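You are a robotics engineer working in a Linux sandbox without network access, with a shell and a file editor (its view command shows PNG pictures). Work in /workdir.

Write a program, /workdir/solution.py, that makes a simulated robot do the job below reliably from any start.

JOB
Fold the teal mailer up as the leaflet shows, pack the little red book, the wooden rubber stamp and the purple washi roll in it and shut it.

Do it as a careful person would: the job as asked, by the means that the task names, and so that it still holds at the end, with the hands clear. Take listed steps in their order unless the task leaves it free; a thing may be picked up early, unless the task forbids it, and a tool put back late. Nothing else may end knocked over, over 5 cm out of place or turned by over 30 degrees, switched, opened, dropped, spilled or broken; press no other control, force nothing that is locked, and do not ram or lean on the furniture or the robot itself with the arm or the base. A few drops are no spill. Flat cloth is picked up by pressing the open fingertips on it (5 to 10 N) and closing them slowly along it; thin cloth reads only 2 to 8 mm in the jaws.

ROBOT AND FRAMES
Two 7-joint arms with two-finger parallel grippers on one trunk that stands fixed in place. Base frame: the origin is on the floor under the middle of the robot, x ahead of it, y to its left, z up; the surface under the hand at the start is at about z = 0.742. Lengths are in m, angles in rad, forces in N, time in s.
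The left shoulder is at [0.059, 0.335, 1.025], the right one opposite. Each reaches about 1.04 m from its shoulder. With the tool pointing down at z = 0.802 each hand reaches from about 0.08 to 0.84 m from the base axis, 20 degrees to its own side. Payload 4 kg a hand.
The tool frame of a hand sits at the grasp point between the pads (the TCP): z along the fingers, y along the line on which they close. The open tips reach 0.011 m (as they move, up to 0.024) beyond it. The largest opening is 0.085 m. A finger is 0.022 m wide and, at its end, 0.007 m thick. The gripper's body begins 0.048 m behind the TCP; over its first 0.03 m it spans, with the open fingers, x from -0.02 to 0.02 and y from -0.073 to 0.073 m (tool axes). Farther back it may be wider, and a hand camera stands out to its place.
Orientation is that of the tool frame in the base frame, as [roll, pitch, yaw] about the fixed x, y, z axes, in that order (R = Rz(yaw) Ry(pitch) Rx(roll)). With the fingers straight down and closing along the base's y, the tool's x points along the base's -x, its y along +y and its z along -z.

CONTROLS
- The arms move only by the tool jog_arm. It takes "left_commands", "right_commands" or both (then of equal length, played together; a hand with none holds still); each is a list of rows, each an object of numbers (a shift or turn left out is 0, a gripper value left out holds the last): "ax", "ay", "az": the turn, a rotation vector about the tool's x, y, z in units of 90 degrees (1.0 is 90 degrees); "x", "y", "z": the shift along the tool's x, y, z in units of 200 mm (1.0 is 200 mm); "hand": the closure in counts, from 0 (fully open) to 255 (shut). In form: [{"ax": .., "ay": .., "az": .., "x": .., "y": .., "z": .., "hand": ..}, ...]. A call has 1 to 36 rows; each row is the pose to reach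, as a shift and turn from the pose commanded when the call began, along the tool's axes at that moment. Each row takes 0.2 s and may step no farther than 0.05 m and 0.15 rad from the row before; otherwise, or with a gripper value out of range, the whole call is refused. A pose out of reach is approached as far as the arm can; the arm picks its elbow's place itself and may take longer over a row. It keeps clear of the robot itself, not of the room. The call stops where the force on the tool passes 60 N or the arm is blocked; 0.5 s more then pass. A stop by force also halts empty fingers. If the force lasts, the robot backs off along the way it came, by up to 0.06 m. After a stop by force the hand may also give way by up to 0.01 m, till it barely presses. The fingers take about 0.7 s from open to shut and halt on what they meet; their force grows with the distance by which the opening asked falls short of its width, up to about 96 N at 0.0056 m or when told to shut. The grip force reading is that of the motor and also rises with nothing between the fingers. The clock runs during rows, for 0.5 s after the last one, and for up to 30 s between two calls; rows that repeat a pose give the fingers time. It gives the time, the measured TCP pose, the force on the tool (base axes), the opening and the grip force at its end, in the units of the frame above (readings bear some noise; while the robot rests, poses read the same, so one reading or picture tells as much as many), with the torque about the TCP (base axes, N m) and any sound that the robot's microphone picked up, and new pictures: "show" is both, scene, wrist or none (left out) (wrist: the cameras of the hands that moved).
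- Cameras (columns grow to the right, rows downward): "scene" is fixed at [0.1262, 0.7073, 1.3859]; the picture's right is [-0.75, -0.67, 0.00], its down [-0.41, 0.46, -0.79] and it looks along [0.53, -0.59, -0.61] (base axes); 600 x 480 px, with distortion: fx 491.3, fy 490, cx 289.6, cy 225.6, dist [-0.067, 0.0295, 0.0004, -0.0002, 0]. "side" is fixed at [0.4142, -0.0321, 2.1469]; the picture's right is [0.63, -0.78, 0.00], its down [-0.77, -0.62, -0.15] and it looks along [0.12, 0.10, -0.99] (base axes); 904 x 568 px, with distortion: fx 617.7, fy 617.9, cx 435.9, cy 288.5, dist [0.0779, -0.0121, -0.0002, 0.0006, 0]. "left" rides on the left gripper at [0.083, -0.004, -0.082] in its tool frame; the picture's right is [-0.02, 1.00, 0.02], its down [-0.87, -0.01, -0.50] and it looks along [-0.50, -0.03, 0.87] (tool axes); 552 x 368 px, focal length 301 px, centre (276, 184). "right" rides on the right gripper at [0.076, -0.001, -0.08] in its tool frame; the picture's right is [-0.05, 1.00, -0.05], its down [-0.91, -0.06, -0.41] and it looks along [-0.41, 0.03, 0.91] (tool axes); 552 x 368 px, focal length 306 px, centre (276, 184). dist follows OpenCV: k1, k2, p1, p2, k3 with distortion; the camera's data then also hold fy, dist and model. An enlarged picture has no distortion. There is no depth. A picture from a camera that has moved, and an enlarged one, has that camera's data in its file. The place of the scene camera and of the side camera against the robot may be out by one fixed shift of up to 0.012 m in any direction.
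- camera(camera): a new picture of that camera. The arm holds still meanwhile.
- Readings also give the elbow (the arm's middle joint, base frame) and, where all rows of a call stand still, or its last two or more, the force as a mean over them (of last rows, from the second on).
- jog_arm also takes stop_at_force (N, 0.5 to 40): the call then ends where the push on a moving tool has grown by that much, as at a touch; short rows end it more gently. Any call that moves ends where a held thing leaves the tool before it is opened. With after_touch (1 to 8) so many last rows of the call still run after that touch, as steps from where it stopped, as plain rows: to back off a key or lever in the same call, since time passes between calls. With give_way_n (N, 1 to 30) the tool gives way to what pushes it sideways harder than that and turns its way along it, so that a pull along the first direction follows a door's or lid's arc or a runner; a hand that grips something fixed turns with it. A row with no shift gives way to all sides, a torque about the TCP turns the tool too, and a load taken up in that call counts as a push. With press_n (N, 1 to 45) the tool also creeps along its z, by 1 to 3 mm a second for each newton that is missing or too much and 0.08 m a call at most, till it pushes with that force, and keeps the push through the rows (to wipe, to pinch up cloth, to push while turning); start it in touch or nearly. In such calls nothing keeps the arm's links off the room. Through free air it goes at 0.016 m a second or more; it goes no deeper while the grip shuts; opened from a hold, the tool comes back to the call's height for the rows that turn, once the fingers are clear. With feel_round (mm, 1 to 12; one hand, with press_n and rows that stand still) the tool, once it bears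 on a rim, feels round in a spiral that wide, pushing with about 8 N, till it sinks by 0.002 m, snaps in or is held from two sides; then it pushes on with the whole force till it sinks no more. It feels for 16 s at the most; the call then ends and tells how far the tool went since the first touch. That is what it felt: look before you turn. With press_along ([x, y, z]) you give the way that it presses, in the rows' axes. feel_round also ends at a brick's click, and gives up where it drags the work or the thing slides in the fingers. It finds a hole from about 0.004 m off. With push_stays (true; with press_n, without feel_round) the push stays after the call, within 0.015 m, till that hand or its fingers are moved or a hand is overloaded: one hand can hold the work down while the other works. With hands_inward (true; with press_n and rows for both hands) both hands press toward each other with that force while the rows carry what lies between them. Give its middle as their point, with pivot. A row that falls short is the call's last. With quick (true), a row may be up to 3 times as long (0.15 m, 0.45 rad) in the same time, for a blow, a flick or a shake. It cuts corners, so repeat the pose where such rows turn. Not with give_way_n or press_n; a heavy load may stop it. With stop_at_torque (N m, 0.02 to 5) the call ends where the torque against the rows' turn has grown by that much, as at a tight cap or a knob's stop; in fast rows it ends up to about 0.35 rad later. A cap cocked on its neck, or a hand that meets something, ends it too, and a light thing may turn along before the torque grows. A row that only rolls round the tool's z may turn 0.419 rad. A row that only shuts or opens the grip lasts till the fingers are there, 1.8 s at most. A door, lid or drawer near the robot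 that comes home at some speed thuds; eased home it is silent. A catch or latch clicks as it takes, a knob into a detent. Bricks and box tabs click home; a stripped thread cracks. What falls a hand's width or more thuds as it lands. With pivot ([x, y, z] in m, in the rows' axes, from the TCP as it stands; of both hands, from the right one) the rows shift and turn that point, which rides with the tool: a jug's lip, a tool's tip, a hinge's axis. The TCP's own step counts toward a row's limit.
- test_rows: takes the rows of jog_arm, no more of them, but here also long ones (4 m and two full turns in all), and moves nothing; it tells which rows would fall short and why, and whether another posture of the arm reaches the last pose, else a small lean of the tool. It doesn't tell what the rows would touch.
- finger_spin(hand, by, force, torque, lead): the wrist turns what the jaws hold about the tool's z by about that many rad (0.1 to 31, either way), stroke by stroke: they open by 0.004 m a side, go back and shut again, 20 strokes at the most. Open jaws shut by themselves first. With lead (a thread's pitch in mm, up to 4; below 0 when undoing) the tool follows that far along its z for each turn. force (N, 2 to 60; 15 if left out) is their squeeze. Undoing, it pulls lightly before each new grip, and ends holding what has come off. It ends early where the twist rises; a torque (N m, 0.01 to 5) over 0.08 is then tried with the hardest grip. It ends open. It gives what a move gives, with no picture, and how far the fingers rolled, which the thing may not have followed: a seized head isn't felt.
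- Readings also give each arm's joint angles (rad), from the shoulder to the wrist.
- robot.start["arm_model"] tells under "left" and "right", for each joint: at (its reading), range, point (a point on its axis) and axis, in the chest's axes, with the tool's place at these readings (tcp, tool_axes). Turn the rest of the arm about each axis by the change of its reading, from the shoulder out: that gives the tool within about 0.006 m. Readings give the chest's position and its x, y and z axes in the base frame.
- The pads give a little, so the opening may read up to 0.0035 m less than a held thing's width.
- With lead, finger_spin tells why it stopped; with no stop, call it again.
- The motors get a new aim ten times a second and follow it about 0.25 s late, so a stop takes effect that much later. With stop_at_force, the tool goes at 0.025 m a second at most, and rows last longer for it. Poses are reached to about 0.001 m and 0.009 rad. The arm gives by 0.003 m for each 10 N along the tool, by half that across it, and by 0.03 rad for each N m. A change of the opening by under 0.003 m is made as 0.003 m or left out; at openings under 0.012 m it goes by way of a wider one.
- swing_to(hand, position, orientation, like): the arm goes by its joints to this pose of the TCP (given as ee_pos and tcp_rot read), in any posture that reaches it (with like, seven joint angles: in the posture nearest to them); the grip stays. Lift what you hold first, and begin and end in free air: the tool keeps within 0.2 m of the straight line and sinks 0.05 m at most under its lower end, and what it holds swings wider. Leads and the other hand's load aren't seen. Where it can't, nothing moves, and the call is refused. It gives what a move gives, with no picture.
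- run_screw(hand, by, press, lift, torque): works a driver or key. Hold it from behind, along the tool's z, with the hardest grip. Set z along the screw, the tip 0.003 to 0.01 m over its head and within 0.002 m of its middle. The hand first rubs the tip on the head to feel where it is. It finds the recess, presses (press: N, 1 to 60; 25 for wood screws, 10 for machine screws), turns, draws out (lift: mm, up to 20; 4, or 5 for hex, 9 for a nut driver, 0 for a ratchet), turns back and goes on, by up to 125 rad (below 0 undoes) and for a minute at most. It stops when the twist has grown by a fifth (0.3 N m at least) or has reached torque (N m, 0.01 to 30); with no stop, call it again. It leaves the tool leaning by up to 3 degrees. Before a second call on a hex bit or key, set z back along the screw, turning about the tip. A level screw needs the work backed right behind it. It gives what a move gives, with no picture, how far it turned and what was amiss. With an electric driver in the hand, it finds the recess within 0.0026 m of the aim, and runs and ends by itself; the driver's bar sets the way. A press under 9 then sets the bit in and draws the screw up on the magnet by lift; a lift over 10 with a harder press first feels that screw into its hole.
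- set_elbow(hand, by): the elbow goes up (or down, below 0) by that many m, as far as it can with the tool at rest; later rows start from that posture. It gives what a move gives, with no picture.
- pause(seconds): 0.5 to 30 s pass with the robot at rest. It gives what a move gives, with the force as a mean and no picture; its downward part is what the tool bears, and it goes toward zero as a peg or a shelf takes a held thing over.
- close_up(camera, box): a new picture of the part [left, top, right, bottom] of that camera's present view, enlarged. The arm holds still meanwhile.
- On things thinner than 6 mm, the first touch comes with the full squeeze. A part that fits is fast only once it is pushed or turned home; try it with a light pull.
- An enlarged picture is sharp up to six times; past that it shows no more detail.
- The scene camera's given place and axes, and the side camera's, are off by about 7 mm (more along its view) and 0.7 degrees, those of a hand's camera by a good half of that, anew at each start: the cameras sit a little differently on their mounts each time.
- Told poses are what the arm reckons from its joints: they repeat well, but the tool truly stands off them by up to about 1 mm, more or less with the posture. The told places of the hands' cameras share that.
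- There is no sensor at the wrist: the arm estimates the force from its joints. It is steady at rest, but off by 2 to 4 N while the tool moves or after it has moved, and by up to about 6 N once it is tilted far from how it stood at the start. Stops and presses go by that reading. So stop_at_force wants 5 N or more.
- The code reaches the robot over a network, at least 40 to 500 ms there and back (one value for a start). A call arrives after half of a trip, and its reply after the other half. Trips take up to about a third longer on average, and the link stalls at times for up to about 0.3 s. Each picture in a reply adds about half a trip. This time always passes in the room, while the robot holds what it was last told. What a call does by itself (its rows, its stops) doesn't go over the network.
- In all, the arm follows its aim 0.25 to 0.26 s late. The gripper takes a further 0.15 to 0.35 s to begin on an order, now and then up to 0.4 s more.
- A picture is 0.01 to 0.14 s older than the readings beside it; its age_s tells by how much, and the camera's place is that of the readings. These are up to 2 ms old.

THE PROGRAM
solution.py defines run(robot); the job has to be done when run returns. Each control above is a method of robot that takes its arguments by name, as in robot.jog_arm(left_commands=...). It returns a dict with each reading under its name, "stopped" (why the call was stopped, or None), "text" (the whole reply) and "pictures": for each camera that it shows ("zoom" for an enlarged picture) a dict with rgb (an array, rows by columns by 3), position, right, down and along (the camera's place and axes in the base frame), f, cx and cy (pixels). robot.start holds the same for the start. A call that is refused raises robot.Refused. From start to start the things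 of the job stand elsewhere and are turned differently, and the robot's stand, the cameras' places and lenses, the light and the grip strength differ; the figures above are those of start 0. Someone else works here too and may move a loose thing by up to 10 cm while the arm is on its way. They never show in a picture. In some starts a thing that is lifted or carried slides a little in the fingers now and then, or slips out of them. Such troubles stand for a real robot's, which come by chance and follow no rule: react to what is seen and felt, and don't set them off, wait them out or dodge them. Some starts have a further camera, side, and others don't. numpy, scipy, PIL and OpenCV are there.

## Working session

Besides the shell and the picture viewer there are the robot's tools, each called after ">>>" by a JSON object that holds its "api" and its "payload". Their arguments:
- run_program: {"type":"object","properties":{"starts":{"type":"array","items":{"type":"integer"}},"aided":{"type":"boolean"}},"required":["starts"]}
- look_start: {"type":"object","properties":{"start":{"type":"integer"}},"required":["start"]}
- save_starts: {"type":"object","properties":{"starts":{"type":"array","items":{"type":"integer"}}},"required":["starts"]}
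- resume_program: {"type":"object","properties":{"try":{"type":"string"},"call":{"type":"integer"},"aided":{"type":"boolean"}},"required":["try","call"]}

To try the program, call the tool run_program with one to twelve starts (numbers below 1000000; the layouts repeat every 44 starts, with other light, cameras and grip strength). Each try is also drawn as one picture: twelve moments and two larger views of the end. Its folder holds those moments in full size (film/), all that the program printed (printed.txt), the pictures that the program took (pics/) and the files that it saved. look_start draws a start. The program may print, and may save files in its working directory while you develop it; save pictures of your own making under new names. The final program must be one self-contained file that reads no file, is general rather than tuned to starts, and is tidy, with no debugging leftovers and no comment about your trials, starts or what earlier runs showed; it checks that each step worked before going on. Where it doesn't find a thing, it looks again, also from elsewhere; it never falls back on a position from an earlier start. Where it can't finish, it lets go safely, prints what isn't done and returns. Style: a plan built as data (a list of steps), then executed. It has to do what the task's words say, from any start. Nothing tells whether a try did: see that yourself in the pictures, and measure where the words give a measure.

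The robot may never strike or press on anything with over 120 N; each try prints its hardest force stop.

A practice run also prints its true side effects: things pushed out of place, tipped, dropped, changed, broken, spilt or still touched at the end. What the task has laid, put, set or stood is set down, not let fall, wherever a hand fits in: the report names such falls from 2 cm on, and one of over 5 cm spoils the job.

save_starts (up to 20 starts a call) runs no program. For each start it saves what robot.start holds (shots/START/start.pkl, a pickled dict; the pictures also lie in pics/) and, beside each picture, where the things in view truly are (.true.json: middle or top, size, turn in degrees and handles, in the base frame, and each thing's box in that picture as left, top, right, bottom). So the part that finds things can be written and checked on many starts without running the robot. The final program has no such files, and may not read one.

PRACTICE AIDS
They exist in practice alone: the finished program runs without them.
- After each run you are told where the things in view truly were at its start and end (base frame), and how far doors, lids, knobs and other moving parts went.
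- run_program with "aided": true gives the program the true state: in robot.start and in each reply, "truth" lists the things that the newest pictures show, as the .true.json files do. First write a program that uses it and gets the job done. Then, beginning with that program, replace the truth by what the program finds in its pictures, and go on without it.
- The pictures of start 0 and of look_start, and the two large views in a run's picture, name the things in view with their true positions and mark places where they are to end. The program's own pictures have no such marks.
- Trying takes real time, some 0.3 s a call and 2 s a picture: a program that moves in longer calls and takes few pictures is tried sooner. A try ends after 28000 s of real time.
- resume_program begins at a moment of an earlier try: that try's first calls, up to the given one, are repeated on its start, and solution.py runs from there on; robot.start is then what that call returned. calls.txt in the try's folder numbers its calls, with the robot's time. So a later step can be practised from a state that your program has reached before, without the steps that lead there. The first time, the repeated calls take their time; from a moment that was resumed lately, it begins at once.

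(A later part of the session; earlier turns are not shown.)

```bash
cd /workdir && cat src/a_core.py
```

```text
"""Fold a roll-end mailer, pack three things in it and shut it.

Lengths are in mm and angles in degrees, except where the robot is spoken to. The work is laid out in
the mailer's frame: origin on the table under the middle of its floor, x to the lid, y to the left, z up.
"""
import re
from collections import namedtuple
from contextlib import suppress

import cv2
import numpy as np
from scipy.optimize import minimize
from scipy.spatial.transform import Rotation

X, Y, Z = np.eye(3)
SIDE = {"left": 1, "right": -1}
OTHER = {"left": "right", "right": "left"}


class Failed(Exception):
    """A step did not do what it should."""


class Missed(Failed):
    """A wall did not come up with the finger. The step can be begun again."""


def sin(angle):
    return np.sin(np.radians(angle))


def cos(angle):
    return np.cos(np.radians(angle))


def bearing(vector):
    return np.degrees(np.arctan2(vector[1], vector[0]))


def wrap(angle, period=360):
    return (angle + period / 2) % period - period / 2


def turn(axis, angle=1.0):
    """The rotation about an axis by its length times the angle."""
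    return Rotation.from_rotvec(np.radians(np.asarray(axis, float) * angle)).as_matrix()


def spread(first, last, step):
    """Even steps from first to last, both included."""
    return np.linspace(first, last, int(np.ceil(abs(last - first) / step)) + 1)


# ---------------------------------------------------------------- the mailer

CARD = 3.0
Panel = namedtuple("Panel", "parent hinge out outline")


def cut_blank():
    """The panels as they lie flat: parent, a point of the crease, the way out from it, the outline."""
    def panel(parent, hinge, out, outline, flip=(1, 1)):
        return Panel(parent, np.append(np.multiply(hinge, flip), CARD / 2),
                     np.append(np.multiply(out, flip), 0.0), np.multiply(outline, flip).astype(float))

    def mirrored(half, flip):
        return half + [tuple(np.multiply(corner, flip)) for corner in reversed(half)]

    ear = [(63, 95), (131, 95), (128, 126), (114.5, 149.5), (66.5, 149.5), (63, 146)]
    inner = [(56.3, 177.9), (53.2, 249.5), (43, 249.5), (41, 252.5), (23, 252.5), (21, 249.5)]
    wing = [(135, 87), (137, 100), (143, 113), (152, 125), (165, 138), (182, 151), (218, 151), (240, 87)]
    front = [(-59, 95), (-132, 95), (-132, 12), (-123.5, 8.5), (-120, 2)]
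    flap = [(246.7, 83), (293, 83), (303, 80), (310, 73), (313, 63)]
    panels = {
        "floor": panel(None, (0, 0), (1, 0), mirrored([(-59, 98.2), (59, 98.2)], (1, -1))),
        "front": panel("floor", (-59, 0), (-1, 0), mirrored(front, (1, -1))),
        "back": panel("floor", (59, 0), (1, 0), mirrored([(59, 95), (132, 95)], (1, -1))),
        "lid": panel("back", (132, 0), (1, 0), mirrored([(132, 87), (246.7, 87)], (1, -1))),
        "flap": panel("lid", (246.7, 0), (1, 0), mirrored(flap, (1, -1))),
    }
    for side, s in SIDE.items():
        panels[side + " front ear"] = panel("front", (59, 95), (0, 1), ear, (-1, s))
        panels[side + " back ear"] = panel("back", (59, 95), (0, 1), ear, (1, s))
        panels[side + " outer"] = panel("floor", (0, 98.2), (0, 1), mirrored([(60.5, 98.2), (60.5, 171.3)], (-1, 1)), (1, s))
        panels[side + " top"] = panel(side + " outer", (0, 171.3), (0, 1), mirrored([(56.3, 171.3), (56.3, 177.9)], (-1, 1)), (1, s))
        panels[side + " inner"] = panel(side + " top", (0, 177.9), (0, 1), mirrored(inner, (-1, 1)), (1, s))
        panels[side + " wing"] = panel("lid", (132, 87), (0, 1), wing, (1, s))
    return panels


PANELS = cut_blank()


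class Mailer:
    """What is known of the mailer: where it is and how far each crease is bent."""

    def __init__(self, origin=(0, 0, 0), yaw=0.0):
        self.origin = np.array(origin, float)
        self.yaw = yaw
        self.bend = dict.fromkeys(PANELS, 0.0)

    @property
    def axes(self):
        return turn(Z, self.yaw)

    def to_base(self, points):
        return np.asarray(points, float) @ self.axes.T + self.origin

    def from_base(self, points):
        return (np.asarray(points, float) - self.origin) @ self.axes

    def placements(self):
        """For each panel, the rotation and shift that take it from lying flat to where it is now."""
        placed = {}
        for name, panel in PANELS.items():
            rotation, shift = placed.get(panel.parent, (np.eye(3), np.zeros(3)))
            bent = rotation @ turn(np.cross(panel.out, Z), self.bend[name])
            placed[name] = bent, shift + (rotation - bent) @ panel.hinge
        return placed

    def bent(self, **bends):
        """The mailer as it would be with these creases bent otherwise."""
        other = Mailer(self.origin, self.yaw)
        other.bend = {**self.bend, **bends}
        return other

    def spot(self, name, point):
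        """Where a point of a panel, given as on the flat blank, is now."""
        rotation, shift = self.placements()[name]
        return rotation @ point + shift

    def crease(self, name, at=None):
        """A panel's crease as it stands now, abreast of the point of the flat blank that is given."""
        panel = PANELS[name]
        rotation, shift = self.placements()[panel.parent]
        point = panel.hinge if at is None else np.append(at, CARD / 2)
        point = point - panel.out * ((point - panel.hinge) @ panel.out)
        return Crease(rotation @ point + shift, rotation @ panel.out, rotation @ Z)


class Crease(namedtuple("Crease", "point out up")):
    """A point on a crease, the way its panel runs when unbent, and the way it bends from there."""

    def along(self, angle):
        return self.out * cos(angle) + self.up * sin(angle)

    def ahead(self, angle):
        return self.along(angle + 90)

    def back_face(self, angle, radius):
        return self.point + radius * self.along(angle) - CARD / 2 * self.ahead(angle)

    def carry(self, point, angle):
        """Where a point gets to that turns about the crease by this angle."""
        return self.point + turn(np.cross(self.out, self.up), angle) @ (point - self.point)


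# ---------------------------------------------------------------- the hands

SHOULDER = {hand: (59, 335 * s, 1025) for hand, s in SIDE.items()}
ARM, FOLDED_ARM, WRIST, OPEN = 705.0, 250.0, 310.0, 85.0
TIP, BACKING, HALF_FINGER = 7.0, 12.0, 11.0
Pose = namedtuple("Pose", "tcp rotation width")
SHORT = re.compile(r"as far as the arm can: row (\d+).*?short by ([\d.]+) m and ([\d.]+) rad")


def stance(camera, lean=(0, 0)):
    """A hand pointing down with its camera at this bearing, then leaning so far toward x and y."""
    return turn([-lean[1], lean[0], 0]) @ turn(Z, camera) @ np.diag([1.0, -1.0, -1.0])


def stance_angles(hand, rotation):
    """The camera's bearing, within the wrist's range, and the lean of a hand."""
    up = -rotation[:, 2]
    lean = up[:2] / max(np.hypot(*up[:2]), 1e-9) * np.degrees(np.arccos(np.clip(up[2], -1, 1)))
    camera = bearing(turn([lean[1], -lean[0], 0]) @ rotation[:, 0])
    middle = -45 * SIDE[hand]
    return np.array([middle + wrap(camera - middle), *lean])


def tip_reach(width):
    """How far the fingertips stand beyond the TCP at this opening."""
    return 11 + 57 * (np.sqrt(1 - (max(width, 0) / 114 - 0.0976) ** 2) - 0.7617)


def tips_at(point, rotation, width=0.0):
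    """The pose that puts the middle between the fingertips at the point."""
    return Pose(np.asarray(point, float) - rotation[:, 2] * tip_reach(width), rotation, width)


def tips_of(pose):
    return pose.tcp + pose.rotation[:, 2] * tip_reach(pose.width)


def finger_stands_out(rotation, back, direction):
    """How far a fingertip, whose back faces the given way, stands out in a direction from the end of its pad."""
    x, _, z = rotation.T @ direction
    y = back @ direction
    return max(HALF_FINGER * abs(x) + TIP * max(y, 0), 7 * abs(x) + BACKING * y - 9 * z)


class Hands:
    """Moves the hands through poses that are given in the mailer's frame."""

    def __init__(self, robot, mailer):
        self.robot, self.mailer = robot, mailer
        self.reading = robot.start
        self.aim = {hand: self.read_pose(hand) for hand in SIDE}
        self.clicks = 0

    def read_pose(self, hand):
        return Pose(np.array(self.reading[hand + "_ee_pos"]) * 1000,
                    Rotation.from_euler("xyz", self.reading[hand + "_tcp_rot"]).as_matrix(),
                    self.reading[hand + "_gripper_width"] * 1000)

    def heard(self, reply):
        self.clicks += reply["text"].count("click")
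        return reply

    def take_aim_from_reading(self, hand):
        self.aim[hand] = self.read_pose(hand)._replace(width=self.aim[hand].width)

    def swing(self, hand, pose, like):
        goal = Pose(self.mailer.to_base(pose.tcp), self.mailer.axes @ pose.rotation, self.aim[hand].width)
        self.reading = self.robot.swing_to(hand=hand, position=(goal.tcp / 1000).tolist(), like=list(like),
                                           orientation=Rotation.from_matrix(goal.rotation).as_euler("xyz").tolist())
        self.aim[hand] = goal

    def in_mailer_frame(self, pose):
        return Pose(self.mailer.from_base(pose.tcp), self.mailer.axes.T @ pose.rotation, pose.width)

    def asked(self, hand):
        return self.in_mailer_frame(self.aim[hand])

    def tips(self, hand):
        return tips_of(self.in_mailer_frame(self.read_pose(hand)))

    def held_off(self, hand):
        """How far the fingertips are from where they were sent."""
        return self.tips(hand) - tips_of(self.asked(hand))

    def width(self, hand):
        return self.read_pose(hand).width

    def force(self, hand):
        return np.array(self.reading[hand + "_wrist_force"]) @ self.mailer.axes

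    def shifted(self, hand, by=(0, 0, 0), width=None):
        pose = self.asked(hand)
        return Pose(pose.tcp + by, pose.rotation, pose.width if width is None else width)

    def shoulder_to_wrist(self, hand, pose):
        return pose.tcp - WRIST * pose.rotation[:, 2] - self.mailer.from_base(SHOULDER[hand])

    def within_reach(self, hand, pose):
        """The pose, drawn level toward the shoulder as far as the arm's length calls for."""
        wrist = self.shoulder_to_wrist(hand, pose)
        level = np.hypot(*wrist[:2])
        return pose._replace(tcp=pose.tcp - (wrist - wrist[2] * Z) * max(0, 1 - np.sqrt(ARM ** 2 - wrist[2] ** 2) / level))

    def go(self, hand, *poses, **options):
        return self.go_together({hand: poses}, **options)

    def go_freely(self, paths):
        """A move that ends in free air, where it shows if the robot has shifted its aim on some earlier touch."""
        self.go_together(paths)
        for hand in paths:
            if np.linalg.norm(self.read_pose(hand).tcp - self.aim[hand].tcp) > 2.0:
                try:
                    self.swing(hand, self.asked(hand), self.reading[hand + "_joint angles"])
                except self.robot.Refused:
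                    self.take_aim_from_reading(hand)

    def go_together(self, paths, step=40.0, rest=0, **options):
        """Follow a list of poses with each hand. Tells whether they got to the end without a touch or a loss."""
        rows, undisturbed = self.cut_into_rows(paths, step), True
        rows += rows[-1:] * rest
        while rows:
            chunk = rows[:36]
            commands = {hand + "_commands": [self.row(hand, poses[hand]) for poses in chunk] for hand in paths}
            self.reading = self.heard(self.robot.jog_arm(**commands, **options))
            self.aim.update(chunk[-1])
            stopped, short = self.reading["stopped"] or "", SHORT.search(self.reading["text"])
            if not stopped and not short:
                rows = rows[36:]
                continue
            aims = dict(self.aim)
            for hand in SIDE:
                if hand in paths or stopped and np.linalg.norm(self.force(hand)) < 10:
                    self.take_aim_from_reading(hand)
            if "left the tool" in stopped:
                row = re.search(r"row (\d+)", stopped)
                rows, undisturbed = rows[(int(row[1]) if row else len(chunk)) - 1:], False
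            elif stopped and "stop_at_force" in options:
                return False
            elif stopped or float(short[2]) > 0.008 or float(short[3]) > 0.12:
                raise Failed("a move fell short: " + (stopped or "out of reach"))
            else:
                rows = rows[int(short[1]):]
            paths = {hand: [self.in_mailer_frame(poses.get(hand, aims[hand])) for poses in rows] for hand in (SIDE if stopped else paths)}
            rows = self.cut_into_rows(paths, 40)
        return undisturbed

    def cut_into_rows(self, paths, step):
        rows, now = [], {hand: self.aim[hand] for hand in paths}
        for index in range(max(map(len, paths.values()))):
            legs, count = {}, 1
            for hand, poses in paths.items():
                pose = poses[min(index, len(poses) - 1)]
                goal = Pose(self.mailer.to_base(pose.tcp), self.mailer.axes @ pose.rotation, pose.width)
                start, end = (np.array([*p.tcp, *stance_angles(hand, p.rotation), p.width]) for p in (now[hand], goal))
                change = end - start
                count = max(count, np.linalg.norm(change[:3]) / step, np.linalg.norm(change[3:6]) / 8.0)
                legs[hand], now[hand] = (start, change), goal
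            count = int(np.ceil(count - 1e-6))
            while True:
                cut = [{hand: Pose(v[:3], stance(v[3], v[4:6]), v[6]) for hand, (start, change) in legs.items()
                        for v in [start + change * k / count]} for k in range(count + 1)]
                if all(np.trace(a[hand].rotation.T @ b[hand].rotation) > 1 + 2 * np.cos(0.146)
                       for a, b in zip(cut, cut[1:]) for hand in legs):
                    break
                count += 1
            rows += cut[1:]
        return rows

    def row(self, hand, pose):
        aim = self.aim[hand]
        shift = aim.rotation.T @ (pose.tcp - aim.tcp) / 200
        twist = Rotation.from_matrix(aim.rotation.T @ pose.rotation).as_rotvec() / (np.pi / 2)
        closure = np.clip(255 * (1 - pose.width / OPEN), 0, 255)
        return dict(zip(("x", "y", "z", "ax", "ay", "az", "hand"), map(float, (*shift, *twist, closure))))
```

```bash
cd /workdir && cat src/b_see.py
```

```text
# ---------------------------------------------------------------- seeing the mailer

CAMERAS = ("left", "right", "scene", "side")


def unit(vectors):
    return vectors / np.maximum(np.linalg.norm(vectors, axis=-1, keepdims=True), 1e-9)


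def ramp(values, low, high):
    return np.clip((values - low) / (high - low), 0, 1)


def teal(colours):
    red, green, blue = np.moveaxis(colours, -1, 0)
    return ramp((np.minimum(green, blue) - red) / (np.maximum(green, blue) + 12), 0.12, 0.26)


class View:
    """A picture, the place that it was taken from, and balls that cover the robot as it stood then."""

    def __init__(self, camera, picture, arms):
        self.camera, self.arms = camera, arms
        self.focal, self.centre = picture["f"], np.array([picture["cx"], picture["cy"]]) - 0.5
        self.told_place = self.place = np.array(picture["position"]) * 1000
        self.told_axes = self.axes = np.array([picture[axis] for axis in ("right", "down", "along")])
        rgb = np.ascontiguousarray(picture["rgb"], np.float32)
        if picture.get("dist") is not None:
            lens, plain = (np.array([[self.focal, 0, self.centre[0]], [0, f, self.centre[1]], [0, 0, 1]])
                           for f in (picture["fy"], self.focal))
            rgb = cv2.undistort(rgb, lens, np.array(picture["dist"], float), None, plain)
        self.rgb = cv2.GaussianBlur(rgb, (0, 0), 0.7)
        self.size = np.array(rgb.shape[1::-1])

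    def correct(self, error):
        """Allow for the shift and turn by which the camera sits off its told place."""
        self.place = self.told_place + error[:3] @ self.told_axes
        self.axes = turn(error[3:]).T @ self.told_axes

    def pixels(self, points):
        seen = (points - self.place) @ self.axes.T
        return np.where(seen[..., 2:] > 10, self.focal * seen[..., :2] / np.maximum(seen[..., 2:], 10) + self.centre, -99)

    def shows(self, points):
        pixels = self.pixels(points)
        return np.all((pixels > 2) & (pixels < self.size - 3), axis=-1)

    def blocked(self, points):
        """Whether the robot may be in the way of each line of sight."""
        centres, sights = self.arms[:, :3] - self.place, points - self.place
        along = unit(sights) @ centres.T
        abreast = np.clip(along, 0, np.linalg.norm(sights, axis=1, keepdims=True))
        gap = np.sum(centres ** 2, axis=1) - self.arms[:, 3] ** 2
        return np.any((gap > 0) & (gap - 2 * abreast * along + abreast ** 2 < 0), axis=1)

    def card_evidence(self):
        """Far points all over the picture, and for each how much speaks for card on the way there."""
        pixels = np.stack(np.meshgrid(*[np.arange(8, size - 4, 18) for size in self.size]), axis=-1).reshape(-1, 2)
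        points = self.place + 900 * np.column_stack([(pixels - self.centre) / self.focal, np.ones(len(pixels))]) @ self.axes
        evidence = teal(self.colours(points[None])[0]) - 0.5
        return points, evidence * ((evidence > 0) | ~self.blocked(points))

    def colours(self, points):
        """The colours at a two-way array of points."""
        pixels = np.clip(self.pixels(points), -9, 9999).astype(np.float32)
        return cv2.remap(self.rgb, pixels, None, cv2.INTER_LINEAR, borderMode=cv2.BORDER_REPLICATE)


def level_grid(middle, reach, step):
    """Points of a level square; x grows with the column and y with the row."""
    across = np.arange(-reach, reach + step / 2, step)
    return np.asarray(middle, float) + across[None, :, None] * X + across[:, None, None] * Y


def find_blank(view, height):
    """Match the flat blank's outline against the teal on the table. Gives the match, 0 to 1, and the mailer."""
    step, grid = 5.0, level_grid((520, 200, height), 800, 5.0)
    evidence = ((teal(view.colours(grid)) - 0.3) * view.shows(grid)).astype(np.float32)
    best = 0, None
    for yaw in range(-180, 180, 3):
        shape = np.zeros((141, 141), np.float32)
        for panel in PANELS.values():
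            cv2.fillPoly(shape, [np.int32((panel.outline @ turn(Z, yaw)[:2, :2].T / step + 70) * 16)], 1, shift=4)
        pattern = 2 * shape - cv2.dilate(shape, np.ones((13, 13)))
        _, match, _, (column, row) = cv2.minMaxLoc(cv2.filter2D(evidence, -1, pattern / np.abs(pattern).sum() * 2,
                                                                borderType=cv2.BORDER_CONSTANT))
        if match > best[0]:
            best = match, Mailer(grid[row, column], yaw)
    return best


def trace_blank():
    """Points all round each panel, the way out at each, whether it is on a cut edge, and a map of the flat blank."""
    chart = np.full((1400, 1400), -1, np.int16)
    rims = []
    for index, panel in enumerate(PANELS.values()):
        cv2.fillPoly(chart, [np.int32(np.round(2 * panel.outline + 700))], index)
        sense = np.sign(cv2.contourArea(panel.outline.astype(np.float32), True))
        for a, b in zip(panel.outline, np.roll(panel.outline, -1, axis=0)):
            count = int(np.linalg.norm(b - a) / 4.5)
            rims += [(index, *(a + (b - a) * (k + 0.5) / count), CARD / 2, *np.cross([*unit(b - a), 0], sense * Z)) for k in range(count)]
    panel, point, out = np.hsplit(np.array(rims), [1, 4])
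    column, row = np.int32(2 * (point + 1.5 * out) + 700).T[:2]
    plain = np.abs(point[:, 1]) < 250
    return panel[plain, 0].astype(int), point[plain], out[plain], chart[row, column][plain] < 0, chart


RIM_PANEL, RIM_POINT, RIM_OUT, RIM_CUT, CHART = trace_blank()
CREASES = list(PANELS)


def hangs_on(name, crease):
    return name is not None and (name == crease or hangs_on(PANELS[name].parent, crease))


CARRIES = np.array([[hangs_on(name, crease) for name in PANELS] for crease in PANELS])


class Solid:
    """The mailer's panels, placed in the robot's frame."""

    def __init__(self, mailer):
        placed = mailer.placements().values()
        self.origin = mailer.origin
        self.rotations = np.array([mailer.axes @ rotation for rotation, _ in placed])
        self.shifts = mailer.to_base([shift for _, shift in placed])

    def first_hit(self, eye, points):
        """How far each line of sight runs till it meets card."""
        rays = np.einsum("nj,pjk->pnk", unit(points - eye), self.rotations)
        starts = np.einsum("pj,pjk->pk", eye - self.shifts, self.rotations)[:, None]
        reach = (CARD / 2 - starts[..., 2]) / np.where(np.abs(rays[..., 2]) < 1e-6, 1e-6, rays[..., 2])
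        cells = np.clip(2 * (starts + reach[..., None] * rays) + 700.5, 0, 1399).astype(int)
        hit = (CHART[cells[..., 1], cells[..., 0]] == np.arange(len(PANELS))[:, None]) & (reach > 0)
        return np.where(hit, reach, np.inf).min(axis=0)

    def overlap(self, views, evidence):
        return sum(np.isfinite(self.first_hit(view.place, points)) @ weight for view, (points, weight) in zip(views, evidence))

    def edges(self, view, chosen=slice(None)):
        """Those rim points at which the teal should end in a view: their panels, places and the ways across the edge."""
        panel = RIM_PANEL[chosen]
        rotations = self.rotations[panel]
        points, out = (np.einsum("njk,nk->nj", rotations, flat[chosen]) for flat in (RIM_POINT, RIM_OUT))
        points += self.shifts[panel]
        face = rotations[:, :, 2] * np.sign(np.sum(rotations[:, :, 2] * (view.place - points), axis=1, keepdims=True))
        points += CARD / 2 * face
        distance, ray = np.linalg.norm(points - view.place, axis=1), unit(points - view.place)
        facing, cut_facing = -np.sum(face * ray, axis=1), -np.sum(out * ray, axis=1)
        across = unit(out * facing[:, None] - face * cut_facing[:, None])
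        inside, near, beyond = self.first_hit(view.place, np.vstack([points + by * across for by in (-1.5, 2, 5)])).reshape(3, -1)
        cut_shows = (RIM_CUT[chosen] & (CARD * cut_facing > np.maximum(1.5, 2 * distance / view.focal))
                     & (near > distance) & (beyond > distance - 15))
        good = (view.shows(points + 4 * across) & view.shows(points - 4 * across) & ~view.blocked(points)
                & (facing > 0.15) & (np.hypot(facing, cut_facing) > 0.4) & (distance > 40)
                & (inside > distance - 12) & (cut_shows | np.isinf(near) & np.isinf(beyond)))
        return panel[good], points[good], across[good]

    def leverage(self, view, panel, points, across):
        """How far edge points move across their edges for a change of each entry in the tracker's state."""
        def moment(about):
            return np.radians(np.cross(points - about, across))

        bends = [moment(rotation @ part.hinge + shift) @ rotation @ np.cross(part.out, Z) * carried[panel]
                 for part, rotation, shift, carried in zip(PANELS.values(), self.rotations, self.shifts, CARRIES)]
        camera = -np.hstack([across @ view.axes.T, moment(view.place) @ view.axes.T])
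        return np.column_stack([across, moment(self.origin)[:, 2], *bends, *[camera * (name == view.camera) for name in CAMERAS]])


def edge_offsets(view, points, across, reach):
    """How far out from each point the teal ends in the picture; not a number where it does not end within reach."""
    if not len(points):
        return np.zeros(0)
    along = np.arange(-np.ceil(np.max(reach)) - 3, np.ceil(np.max(reach)) + 3.1, 0.5)
    colours = view.colours(points[:, None] + along[:, None] * across[:, None])
    card, along = teal(colours), along[5:-5]
    drop = np.minimum(card[:, :-10], card[:, 2:-8]) - np.minimum(card[:, 8:-2], card[:, 10:])
    slope = np.linalg.norm(colours[:, 6:-4] - colours[:, 4:-6], axis=2)
    crossing = (card[:, 4:-6] > 0.5) & (card[:, 5:-5] <= 0.5) & (drop > 0.6)
    nearest = along[np.where(crossing, np.abs(along), np.inf).argmin(axis=1)]
    blur = np.maximum(0.7, 1.5 * np.linalg.norm(points - view.place, axis=1, keepdims=True) / view.focal)
    weight = slope ** 3 * np.exp(-0.5 * ((along - nearest[:, None]) / blur) ** 2) + 1e-9
    offsets = weight @ along / weight.sum(axis=1)
    return np.where(crossing.any(axis=1) & (np.abs(offsets) < reach), offsets, np.nan)


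class Tracker:
    """A Kalman filter on the mailer's edges for its place and turn, its creases, and how each camera really sits."""

    BENDS = slice(4, 4 + len(PANELS))

    def __init__(self, mailer):
        self.mailer = mailer
        self.errors = np.zeros((len(CAMERAS), 6))
        on_hand, fixed = [4, 4, 9, 0.45, 0.45, 0.45], [10, 10, 18, 0.8, 0.8, 0.8]
        self.covariance = np.diag(np.square([30, 30, 8, 3] + [0.0] * len(PANELS) + 2 * on_hand + 2 * fixed))

    def state(self):
        return np.r_[self.mailer.origin, self.mailer.yaw, list(self.mailer.bend.values()), self.errors.ravel()]

    def adopt(self, state, views):
        self.mailer.origin, self.mailer.yaw = state[:3].copy(), state[3]
        self.mailer.bend.update(zip(PANELS, state[self.BENDS]))
        self.errors = state[self.BENDS.stop:].reshape(-1, 6)
        for view in views:
            view.correct(self.errors[CAMERAS.index(view.camera)])

    def may_have_slid(self, by):
        self.covariance[:4, :4] += np.diag(np.square([by, by, 0, by / 3]))

    def may_have_bent(self, name, by):
        index = 4 + CREASES.index(name)
        self.covariance[index] = self.covariance[:, index] = 0
        self.covariance[index, index] = by ** 2

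    def firm_rims(self):
        """The rim points that hang on no crease whose angle is still to be found."""
        return ~CARRIES[np.diag(self.covariance)[self.BENDS] > 36].any(axis=0)[RIM_PANEL]

    def felt_table(self, height):
        gain = self.covariance[2] / (self.covariance[2, 2] + 0.1)
        self.adopt(self.state() + gain * (height - self.mailer.origin[2]), [])
        self.covariance -= np.outer(gain, self.covariance[2])

    def search_place(self, views):
        """Find the mailer again, by the area that it covers, after it has slid far."""
        evidence, state = [view.card_evidence() for view in views], self.state()

        def misfit(change):
            self.mailer.origin, self.mailer.yaw = state[:3] + (*change[:2], 0), state[3] + change[2] / 3
            return np.linalg.norm(change) / 10 - Solid(self.mailer).overlap(views, evidence)

        tries = [minimize(misfit, np.zeros(3), method="Nelder-Mead", options=dict(initial_simplex=np.eye(4, 3) * by, xatol=1, fatol=1))
                 for by in (40, -40)]
        misfit(min(tries, key=lambda found: found.fun).x)
        self.may_have_slid(10)

    def search_bend(self, views, name):
        """Try a crease at all angles and keep the one that shows best, unless nothing shows at any."""
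        self.may_have_bent(name, 3)
        chosen, evidence = CARRIES[CREASES.index(name)][RIM_PANEL] & self.firm_rims(), [view.card_evidence() for view in views]
        expected, scores, overlaps = self.mailer.bend[name], [], []
        angles = np.r_[expected, np.arange(min(-50 if "ear" in name else 0, expected - 25), expected + 25, 2.5)]
        for angle in angles:
            solid = Solid(self.mailer.bent(**{name: angle}))
            offsets = np.concatenate([edge_offsets(view, *solid.edges(view, chosen)[1:], 4) for view in views])
            scores.append(np.sum(np.nan_to_num(1 - (offsets / 3.5) ** 2, nan=-0.3)))
            overlaps.append(solid.overlap(views, evidence))
        surprise = ramp(np.abs(angles - expected), 0, 30)
        merit = scores * (1 - surprise / 2) - 8 * np.sqrt(surprise) + np.minimum(0, np.subtract(overlaps, max(overlaps)) + 8)
        self.mailer.bend[name] = angles[np.argmax(merit)]

    def fit(self, views, tolerances, trial=False):
        """Draw the estimate to the edges in the views. Tells what share of the edges then lies where it should."""
        prior, chosen = self.state(), self.firm_rims()
        for tolerance in tolerances:
            solid, information, pull, found = Solid(self.mailer), 0 * self.covariance, 0 * prior, []
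            for view in views:
                panel, points, across = solid.edges(view, chosen)
                offsets = edge_offsets(view, points, across, 2.5 * tolerance)
                seen = np.isfinite(offsets)
                leverage = solid.leverage(view, panel[seen], points[seen], across[seen])
                weight = 1 / (1 + (offsets[seen] / tolerance) ** 2) ** 2 / (2 + seen.sum() / 40)
                information += leverage.T * weight @ leverage
                pull += leverage.T * weight @ (offsets[seen] + leverage @ (self.state() - prior))
                found.extend(seen)
            covariance = np.linalg.solve(np.eye(len(prior)) + self.covariance @ information, self.covariance)
            self.adopt(prior + covariance @ pull, views)
        if not trial:
            self.covariance = (covariance + covariance.T) / 2
        return (sum(found) + 10) / (len(found) + 10)

    def follow(self, views, worked):
        """Bring the estimate up to date after work on these creases."""
        for name in worked:
            self.may_have_bent(name, 10)
        before = self.state()
        if self.fit(views, (5, 4, 3, 2), trial=True) < 0.6:
            self.adopt(before, views)
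            self.search_place(views)
            before = self.state()
            self.fit(views, (5, 4, 3, 2), trial=True)
        for name in worked:
            self.search_bend(views, name)
            before[4 + CREASES.index(name)] = self.mailer.bend[name]
        self.adopt(before, views)
        return self.fit(views, (5, 4, 3, 2, 1.5, 1, 1))


def arm_shape(hand, pose, elbow):
    """Balls that cover an arm and its hand, as rows of centre and radius."""
    half, end = pose.width / 2, tip_reach(pose.width)
    pairs = [(0, half + 5, end - 7, 15), (0, half + 6, end - 20, 15), (0, half + 7, end - 33, 16), (0, half + 17, end - 46, 24),
             (0, half / 2 + 44, -52, 24), (0, 58, -75, 26), (0, half / 2 + 10, -52, 26), (58, 22, -146, 34)]
    balls = [(x, s * y, z, radius) for x, y, z, radius in pairs for s in (1, -1)]
    balls += [(0, 0, z, 50) for z in range(-100, -340, -35)] + [(83, 0, -92, 28), (-42, 0, -98, 28)]
    balls = [(*(pose.tcp + pose.rotation @ ball[:3]), ball[3]) for ball in np.array(balls)]
    for joint in (SHOULDER[hand], pose.tcp - WRIST * pose.rotation[:, 2]):
        balls += [(*centre, 56) for centre in np.linspace(joint, elbow, 11)]
    return np.array(balls)


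class Eyes:
    """Takes pictures and keeps track of the mailer in them."""

    def __init__(self, robot, hands):
        self.robot, self.hands, self.mailer = robot, hands, hands.mailer
        self.tracker = Tracker(self.mailer)
        self.first = {camera: self.view(camera, picture) for camera, picture in robot.start["pictures"].items() if camera in CAMERAS}

    def arms(self):
        return np.vstack([arm_shape(hand, self.hands.read_pose(hand), np.array(self.hands.reading[hand + "_elbow"]) * 1000)
                          for hand in SIDE])

    def view(self, camera, picture=None):
        view = View(camera, picture or self.hands.heard(self.robot.camera(camera=camera))["pictures"][camera], self.arms())
        view.correct(self.tracker.errors[CAMERAS.index(camera)])
        return view

    def close_ups(self):
        """An enlarged picture of the mailer from the fixed camera that sees most of it, if one sees enough."""
        solid, seen = Solid(self.mailer), {}
        for camera in self.first.keys() - SIDE.keys():
            view = self.first[camera]
            view.arms = self.arms()
            view.correct(self.tracker.errors[CAMERAS.index(camera)])
            seen[view] = view.pixels(solid.edges(view)[1])
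        view = max(seen, key=lambda view: len(seen[view]))
        if len(seen[view]) < 20:
            return []
        half = view.size * min(0.5, np.max((np.ptp(seen[view], axis=0) / 2 + 25) / view.size))
        middle = np.clip((seen[view].min(axis=0) + seen[view].max(axis=0)) / 2, half, view.size - half)
        box = [int(value) for value in (*(middle - half), *(middle + half))]
        return [self.view(view.camera, self.hands.heard(self.robot.close_up(camera=view.camera, box=box))["pictures"]["zoom"])]

    def look(self, worked, slid, locked):
        """Bring the estimate up to date, with a second look if the first fits badly. Tells how well it fits, 0 to 1."""
        for _ in range(2):
            self.tracker.may_have_slid(slid)
            for name in PANELS:
                raised = any(abs(self.mailer.bend[crease]) > 5 for crease in PANELS if hangs_on(name, crease))
                self.tracker.may_have_bent(name, 2.5 if raised and name not in locked else 0)
            share = self.tracker.follow(self.close_ups() + [self.view(hand) for hand in SIDE], worked)
            if share > 0.55:
                break
        return share
```

```bash
cd /workdir && cat src/e_pack.py; cat dev/b2; cat dev/final; cat dev/s; ls dev src
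```

```text
# ---------------------------------------------------------------- packing

TRAY = 6.0
Tray = namedtuple("Tray", "middle yaw left_edge")
GATE = (-30, -265)
VIEWPOINTS = [(500, -50), (450, -300), (700, -50), (500, 200), (300, -50)]
Berth = namedtuple("Berth", "spot lean tilt give play")
BERTHS = {
    "book": Berth((5, 12), -5, 0, (-8, 2), 6),
    "stamp": Berth((-23, -27), 0, 7, (-6, 14), 2),
    "roll": Berth((30, -29), -11, 8, (-13, 0), 4),
}


def spot_thing(job, name, view, around, reach):
    """Look for a thing that lies within reach of a place, and note it if it is there."""
    face = job.things[name].face if name in job.things else None
    thing = find_thing(view, LOOKS[name], face, np.array([*around[:2], job.mailer.origin[2] + TRAY]), reach)
    if thing:
        job.things[name] = thing
    return thing is not None


def seek(job, name):
    """Look for a thing from high up, from one place after another."""
    for x, y in VIEWPOINTS:
        travel(job, 290, right=over(job.mailer.from_base((x, y, 0))[:2], stance(90 - job.mailer.yaw), OPEN, 290))
        if spot_thing(job, name, job.eyes.view("right"), (x, y - 100), 250):
            return
    raise Failed(f"the {name} is nowhere to be seen")


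def astride_thing(job, name, height, width):
    """The right hand across a thing, with its camera clear of the lid's wing and its arm not cramped.

    The roll is taken clear of the tray's handles.
    """
    hands, thing = job.hands, job.things[name]
    spot = job.mailer.from_base(thing.top)[:2]
    camera = 70 + wrap(thing.yaw - job.mailer.yaw - 70, 180)
    if name == "roll":
        camera = min((150, 90), key=lambda c: abs(wrap(job.tray.yaw - job.mailer.yaw - c, 180)))
    now = stance_angles("right", hands.asked("right").rotation)[0]
    poses = {c: over(spot, turn(Z, c - 180) @ stance(180, (BERTHS[name].lean, 0)), width, height)
             for c in (camera, 45 + wrap(camera + 135)) if spot[1] + 105 * sin(c) < -170 or sin(c) <= 0}
    cramped = {c: np.hypot(*hands.shoulder_to_wrist("right", pose)[:2]) < FOLDED_ARM for c, pose in poses.items()}
    return poses[min(poses, key=lambda c: (cramped[c], abs(c - now) > 20))]


def at_gate(pose, height):
    """The place beside the box where the right hand has room to turn."""
    return over(GATE, pose.rotation, pose.width, height)


def home_in(job, name):
    """Bring the open hand down over a thing, looking at each stage, till it is close above it."""
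    hands = job.hands
    height = 40 if np.linalg.norm(job.mailer.from_base(job.things[name].top) - hands.tips("right")) < 50 else 110
    for _ in range(8):
        goal = astride_thing(job, name, height, min(OPEN, job.things[name].width + 20))
        if np.trace(goal.rotation.T @ hands.asked("right").rotation) < 1 + 2 * cos(25):
            travel(job, max(110, hands.tips("right")[2]), right=at_gate(hands.asked("right"), 110))
            hands.go("right", at_gate(goal, 110))
        travel(job, min(110, hands.tips("right")[2]), right=goal)
        aimed = job.things[name]
        if not spot_thing(job, name, job.eyes.view("right"), aimed.top, 130):
            seek(job, name)
            travel(job, 290, right=at_gate(hands.asked("right"), 110))
        off = np.linalg.norm(job.things[name].top - aimed.top) + abs(wrap(job.things[name].yaw - aimed.yaw, 180))
        if height < 110 and off < 8:
            return
        height = 40 if off < 40 else 110
    raise Failed(f"the hand does not get over the {name}")


def holds(job):
    hands = job.hands
    return hands.width("right") > hands.asked("right").width + 0.5 and hands.reading["right_gripper_force"] > 6


def make_room(job):
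    """A finger has come down on a neighbour: ease that aside with the thin end of the finger."""
    hands = job.hands
    eased = hands.shifted("right", 2 * Z)
    hands.go("right", eased, eased, *[eased._replace(width=width) for width in spread(eased.width, min(OPEN, eased.width + 16), 4)], rest=4)
    hands.go("right", hands.shifted("right", 25 * Z))


def take(job, name):
    """Grip a thing across its width and lift it. Gives the hand's view of the grip, or None if it missed."""
    hands = job.hands
    home_in(job, name)
    width = job.things[name].width
    hands.go("right", astride_thing(job, name, 32, width + 10), rest=2)
    low = astride_thing(job, name, TRAY + 4, width + 10)
    if not hands.go("right", low, step=5, stop_at_force=8):
        if hands.tips("right")[2] > tips_of(low)[2] + 5:
            return make_room(job)
        hands.go("right", hands.shifted("right", Z))
    for squeeze in (2, 5, 8):
        hands.go("right", hands.shifted("right", width=width - squeeze), rest=6)
        if holds(job) and hands.reading["right_gripper_force"] > 12:
            break
    grip = job.eyes.view("right")
    hands.go("right", hands.shifted("right", 32 * Z), step=16)
    return grip if holds(job) else None


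def slid_in_hand(job, name, grip):
    """How far the held thing has slid away from the camera since it was gripped; None if it is not there."""
    view = job.eyes.view("right")
    view.place, view.axes = grip.place, grip.axes
    likeness, slid = follow_face(grip, view, job.things[name])
    return slid if likeness > 0.45 and holds(job) else None


def set_down(job, pose, clearance):
    """Lower the held thing till it touches, and let go."""
    hands = job.hands
    hands.go("right", moved(pose, -3 * Z), step=3, stop_at_force=7)
    hands.go("right", hands.shifted("right", width=min(OPEN, hands.width("right") + clearance)), rest=5)


def put_back(job, name):
    """Lay a thing that sits badly in the fingers where it came from."""
    hands = job.hands
    held = hands.asked("right")
    down = astride_thing(job, name, TRAY + 3, held.width)
    hands.go("right", at_gate(held, 100), at_gate(down, 50), moved(down, 40 * Z), moved(down, 25 * Z), step=25)
    if holds(job):
        set_down(job, down, 10)
    hands.go("right", hands.shifted("right", 50 * Z))


def push_book_aside(job, x, width):
    """The open hand fits only in the middle of the box, so the book is slid to the left wall."""
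    hands, rotation, x = job.hands, stance(180, (-5, 0)), np.clip(x, -4, 6)
    stop = tips_at((0, 105, 25), stance(12, (0, 54)))
    hands.go("left", moved(stop, (0, 60, 90)), moved(stop, 30 * Y), stop)
    behind = over((x, BERTHS["book"].spot[1] - width / 2 - BACKING - 3), rotation, 0, CARD + 8)
    ahead = over((x, 75 - width - TIP), rotation, 0, CARD + 8)
    hands.go("right", hands.shifted("right", 25 * Z), hands.shifted("right", 30 * Z), hands.shifted("right", 30 * Z, 0), rest=5)
    hands.go("right", moved(behind, 18 * Z), behind, ahead, moved(ahead, -8 * Y), step=8)
    hands.go("left", moved(stop, (0, 80, 60)))


def box_is_fuller(job):
    """Look into the box from above. Tells whether more of its floor is covered than before."""
    hands = job.hands
    above = over((-15, 0), stance(180), OPEN, 105)
    hands.go("right", above, rest=3)
    floor = job.mailer.to_base(level_grid((10, 0, 12), 74, 2)[:, 17:-17])
    before, job.covered = job.covered, 4 * np.sum(1 - teal(job.eyes.view("right").colours(floor)))
    hands.go("right", at_gate(above, 110))
    return job.covered > before + 500


def carry_in(job, name, grip):
    """Carry the held thing to its place in the box. Tells whether it got into the box."""
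    hands, berth = job.hands, BERTHS[name]
    held, width = hands.asked("right"), hands.width("right")
    down = over(berth.spot, turn(X, -berth.tilt) @ stance(180, (berth.lean, 0)), held.width, CARD + 3)
    above = moved(down, (min(0, -15 - berth.spot[0]), 0, 95))
    if not (hands.go("right", at_gate(held, 42), at_gate(down, 42), step=25) and holds(job)):
        return False
    hands.go("right", moved(above, -180 * Y), above, step=25)
    job.look()
    if holds(job):
        slid = slid_in_hand(job, name, grip)
        if slid is None or abs(slid + np.clip(-slid, *berth.give)) > berth.play:
            put_back(job, name)
            return False
        down = moved(down, np.clip(-slid, *berth.give) * X)
        hands.go("right", moved(down, 78 * Z), moved(down, 20 * Z), step=25)
        set_down(job, down, 5)
        if name == "book":
            push_book_aside(job, tips_of(down)[0] + slid, width)
        hands.go("right", hands.shifted("right", 75 * Z), step=25)
    return box_is_fuller(job)


def pack(job, name):
    for _ in range(5):
        grip = take(job, name)
        if grip and carry_in(job, name, grip):
            return
    raise Failed(f"the {name} could not be carried to the box")


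def pack_under_lid(job, name):
    """Pack a thing whose place is at the back. If the hand has to brush the lid aside, the other holds the box down meanwhile."""
    hands, on_wall = job.hands, tips_at((-20, 91, 80), stance(12, (0, 54)))
    if job.mailer.bend["back"] + job.mailer.bend["lid"] < 88:
        return pack(job, name)
    job.look()
    hands.go("left", moved(on_wall, (0, 60, 30)), moved(on_wall, 25 * Z))
    hands.go("left", on_wall, step=5)
    press(job, "left", 12)
    pack(job, name)
    hands.go("left", moved(on_wall, 25 * Z), moved(on_wall, (20, 95, 25)), step=20)
#!/usr/bin/env python3
# dev/b2 [last] | dev/b2 RUN first [last]
import sys,glob,base64,pickle,py_compile,os
os.chdir('/workdir'); a=sys.argv[1:]; state=''; first=0; last=99
if len(a)==1: last=int(a[0])
if len(a)>=2:
    r=a[0].split(':'); d=glob.glob(f'runs/{int(r[0]):03d}_start'+(r[1] if len(r)>1 else '*'))[0]; first=int(a[1]); last=int(a[2]) if len(a)>2 else 99
    raw=open(glob.glob(f'{d}/**/state_{first:02d}.pkl',recursive=True)[0],'rb').read(); state=base64.b64encode(raw).decode()
    print('resume',os.path.basename(d),'call',pickle.loads(raw)['calls'])
s='\n'.join(open(f).read().rstrip('\n')+'\n' for f in sorted(glob.glob('src/*.py')))
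open('solution.py','w').write(s+f'\nDEV_STATE={state!r}\nDEV_FIRST={first}\nDEV_LAST={last}\nDEV_SIDE={"SIDE" in os.environ}\n'+open('dev/harness.py').read()); py_compile.compile('solution.py',doraise=True)
#!/usr/bin/env python3
import glob,os,py_compile,ast,re,collections
os.chdir('/workdir')
s='\n'.join(open(f).read().rstrip('\n')+'\n' for f in sorted(glob.glob('src/*.py')))
open('solution.py','w').write(s); py_compile.compile('solution.py',doraise=True)
t=ast.parse(s)
words=collections.Counter(re.findall(r'\w+',s))
for n in ast.walk(t):
    if isinstance(n,(ast.FunctionDef,ast.ClassDef)) and words[n.name]<2: print('unused def',n.name)
    if isinstance(n,ast.FunctionDef):
        st={x.id for x in ast.walk(n) if isinstance(x,ast.Name) and isinstance(x.ctx,ast.Store)}|{a.arg for a in n.args.args}
        ld={x.id for x in ast.walk(n) if isinstance(x,ast.Name) and isinstance(x.ctx,ast.Load)}
        if st-ld-{'_','self'}: print('unused local',n.name,st-ld-{'_','self'})
for n in t.body:
    if isinstance(n,ast.Assign):
        for x in ast.walk(n):
            if isinstance(x,ast.Name) and isinstance(x.ctx,ast.Store) and words[x.id]<2: print('unused global',x.id)
print(len(s.splitlines()),'lines', max(map(len,s.splitlines())),'max width', sum(len(l)>140 for l in s.splitlines()),'over 140')
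#!/bin/bash
# dev/s RUN START first [last] : log of these steps
d=$(ls -d /workdir/runs/$(printf %03d $1)_start$2); echo "# $d" | sed 's/.workdir.runs.//'
awk -v a=$3 -v b=${4:-$3} '/^== /{p=($2>=a && $2<=b)} p' $d/log.txt | sed 's/ z-\?0 tilt 0//; s/   LOOK moved/ LOOK/; s/\([ (]\)-0\([ )]\)/\10\2/g' | cut -c1-170
dev:
at
b
b2
d4
data.py
dl.py
dry.py
e1.py
e2.py
e3.py
ed.py
edge.py
final
final_046.py
final_051.py
final_055.py
final_060.py
find.py
harness.py
l
last
lay.py
lib.py
lifts
mont.py
n
peek.py
rect.py
s
t1.py
t2.py
t3.py
t4.py
t5.py
t6.py
trays.py
tt
v
x1.py

src:
a_core.py
b_see.py
c_things.py
d_fold.py
e_pack.py
f_shut.py
z_plan.py
```

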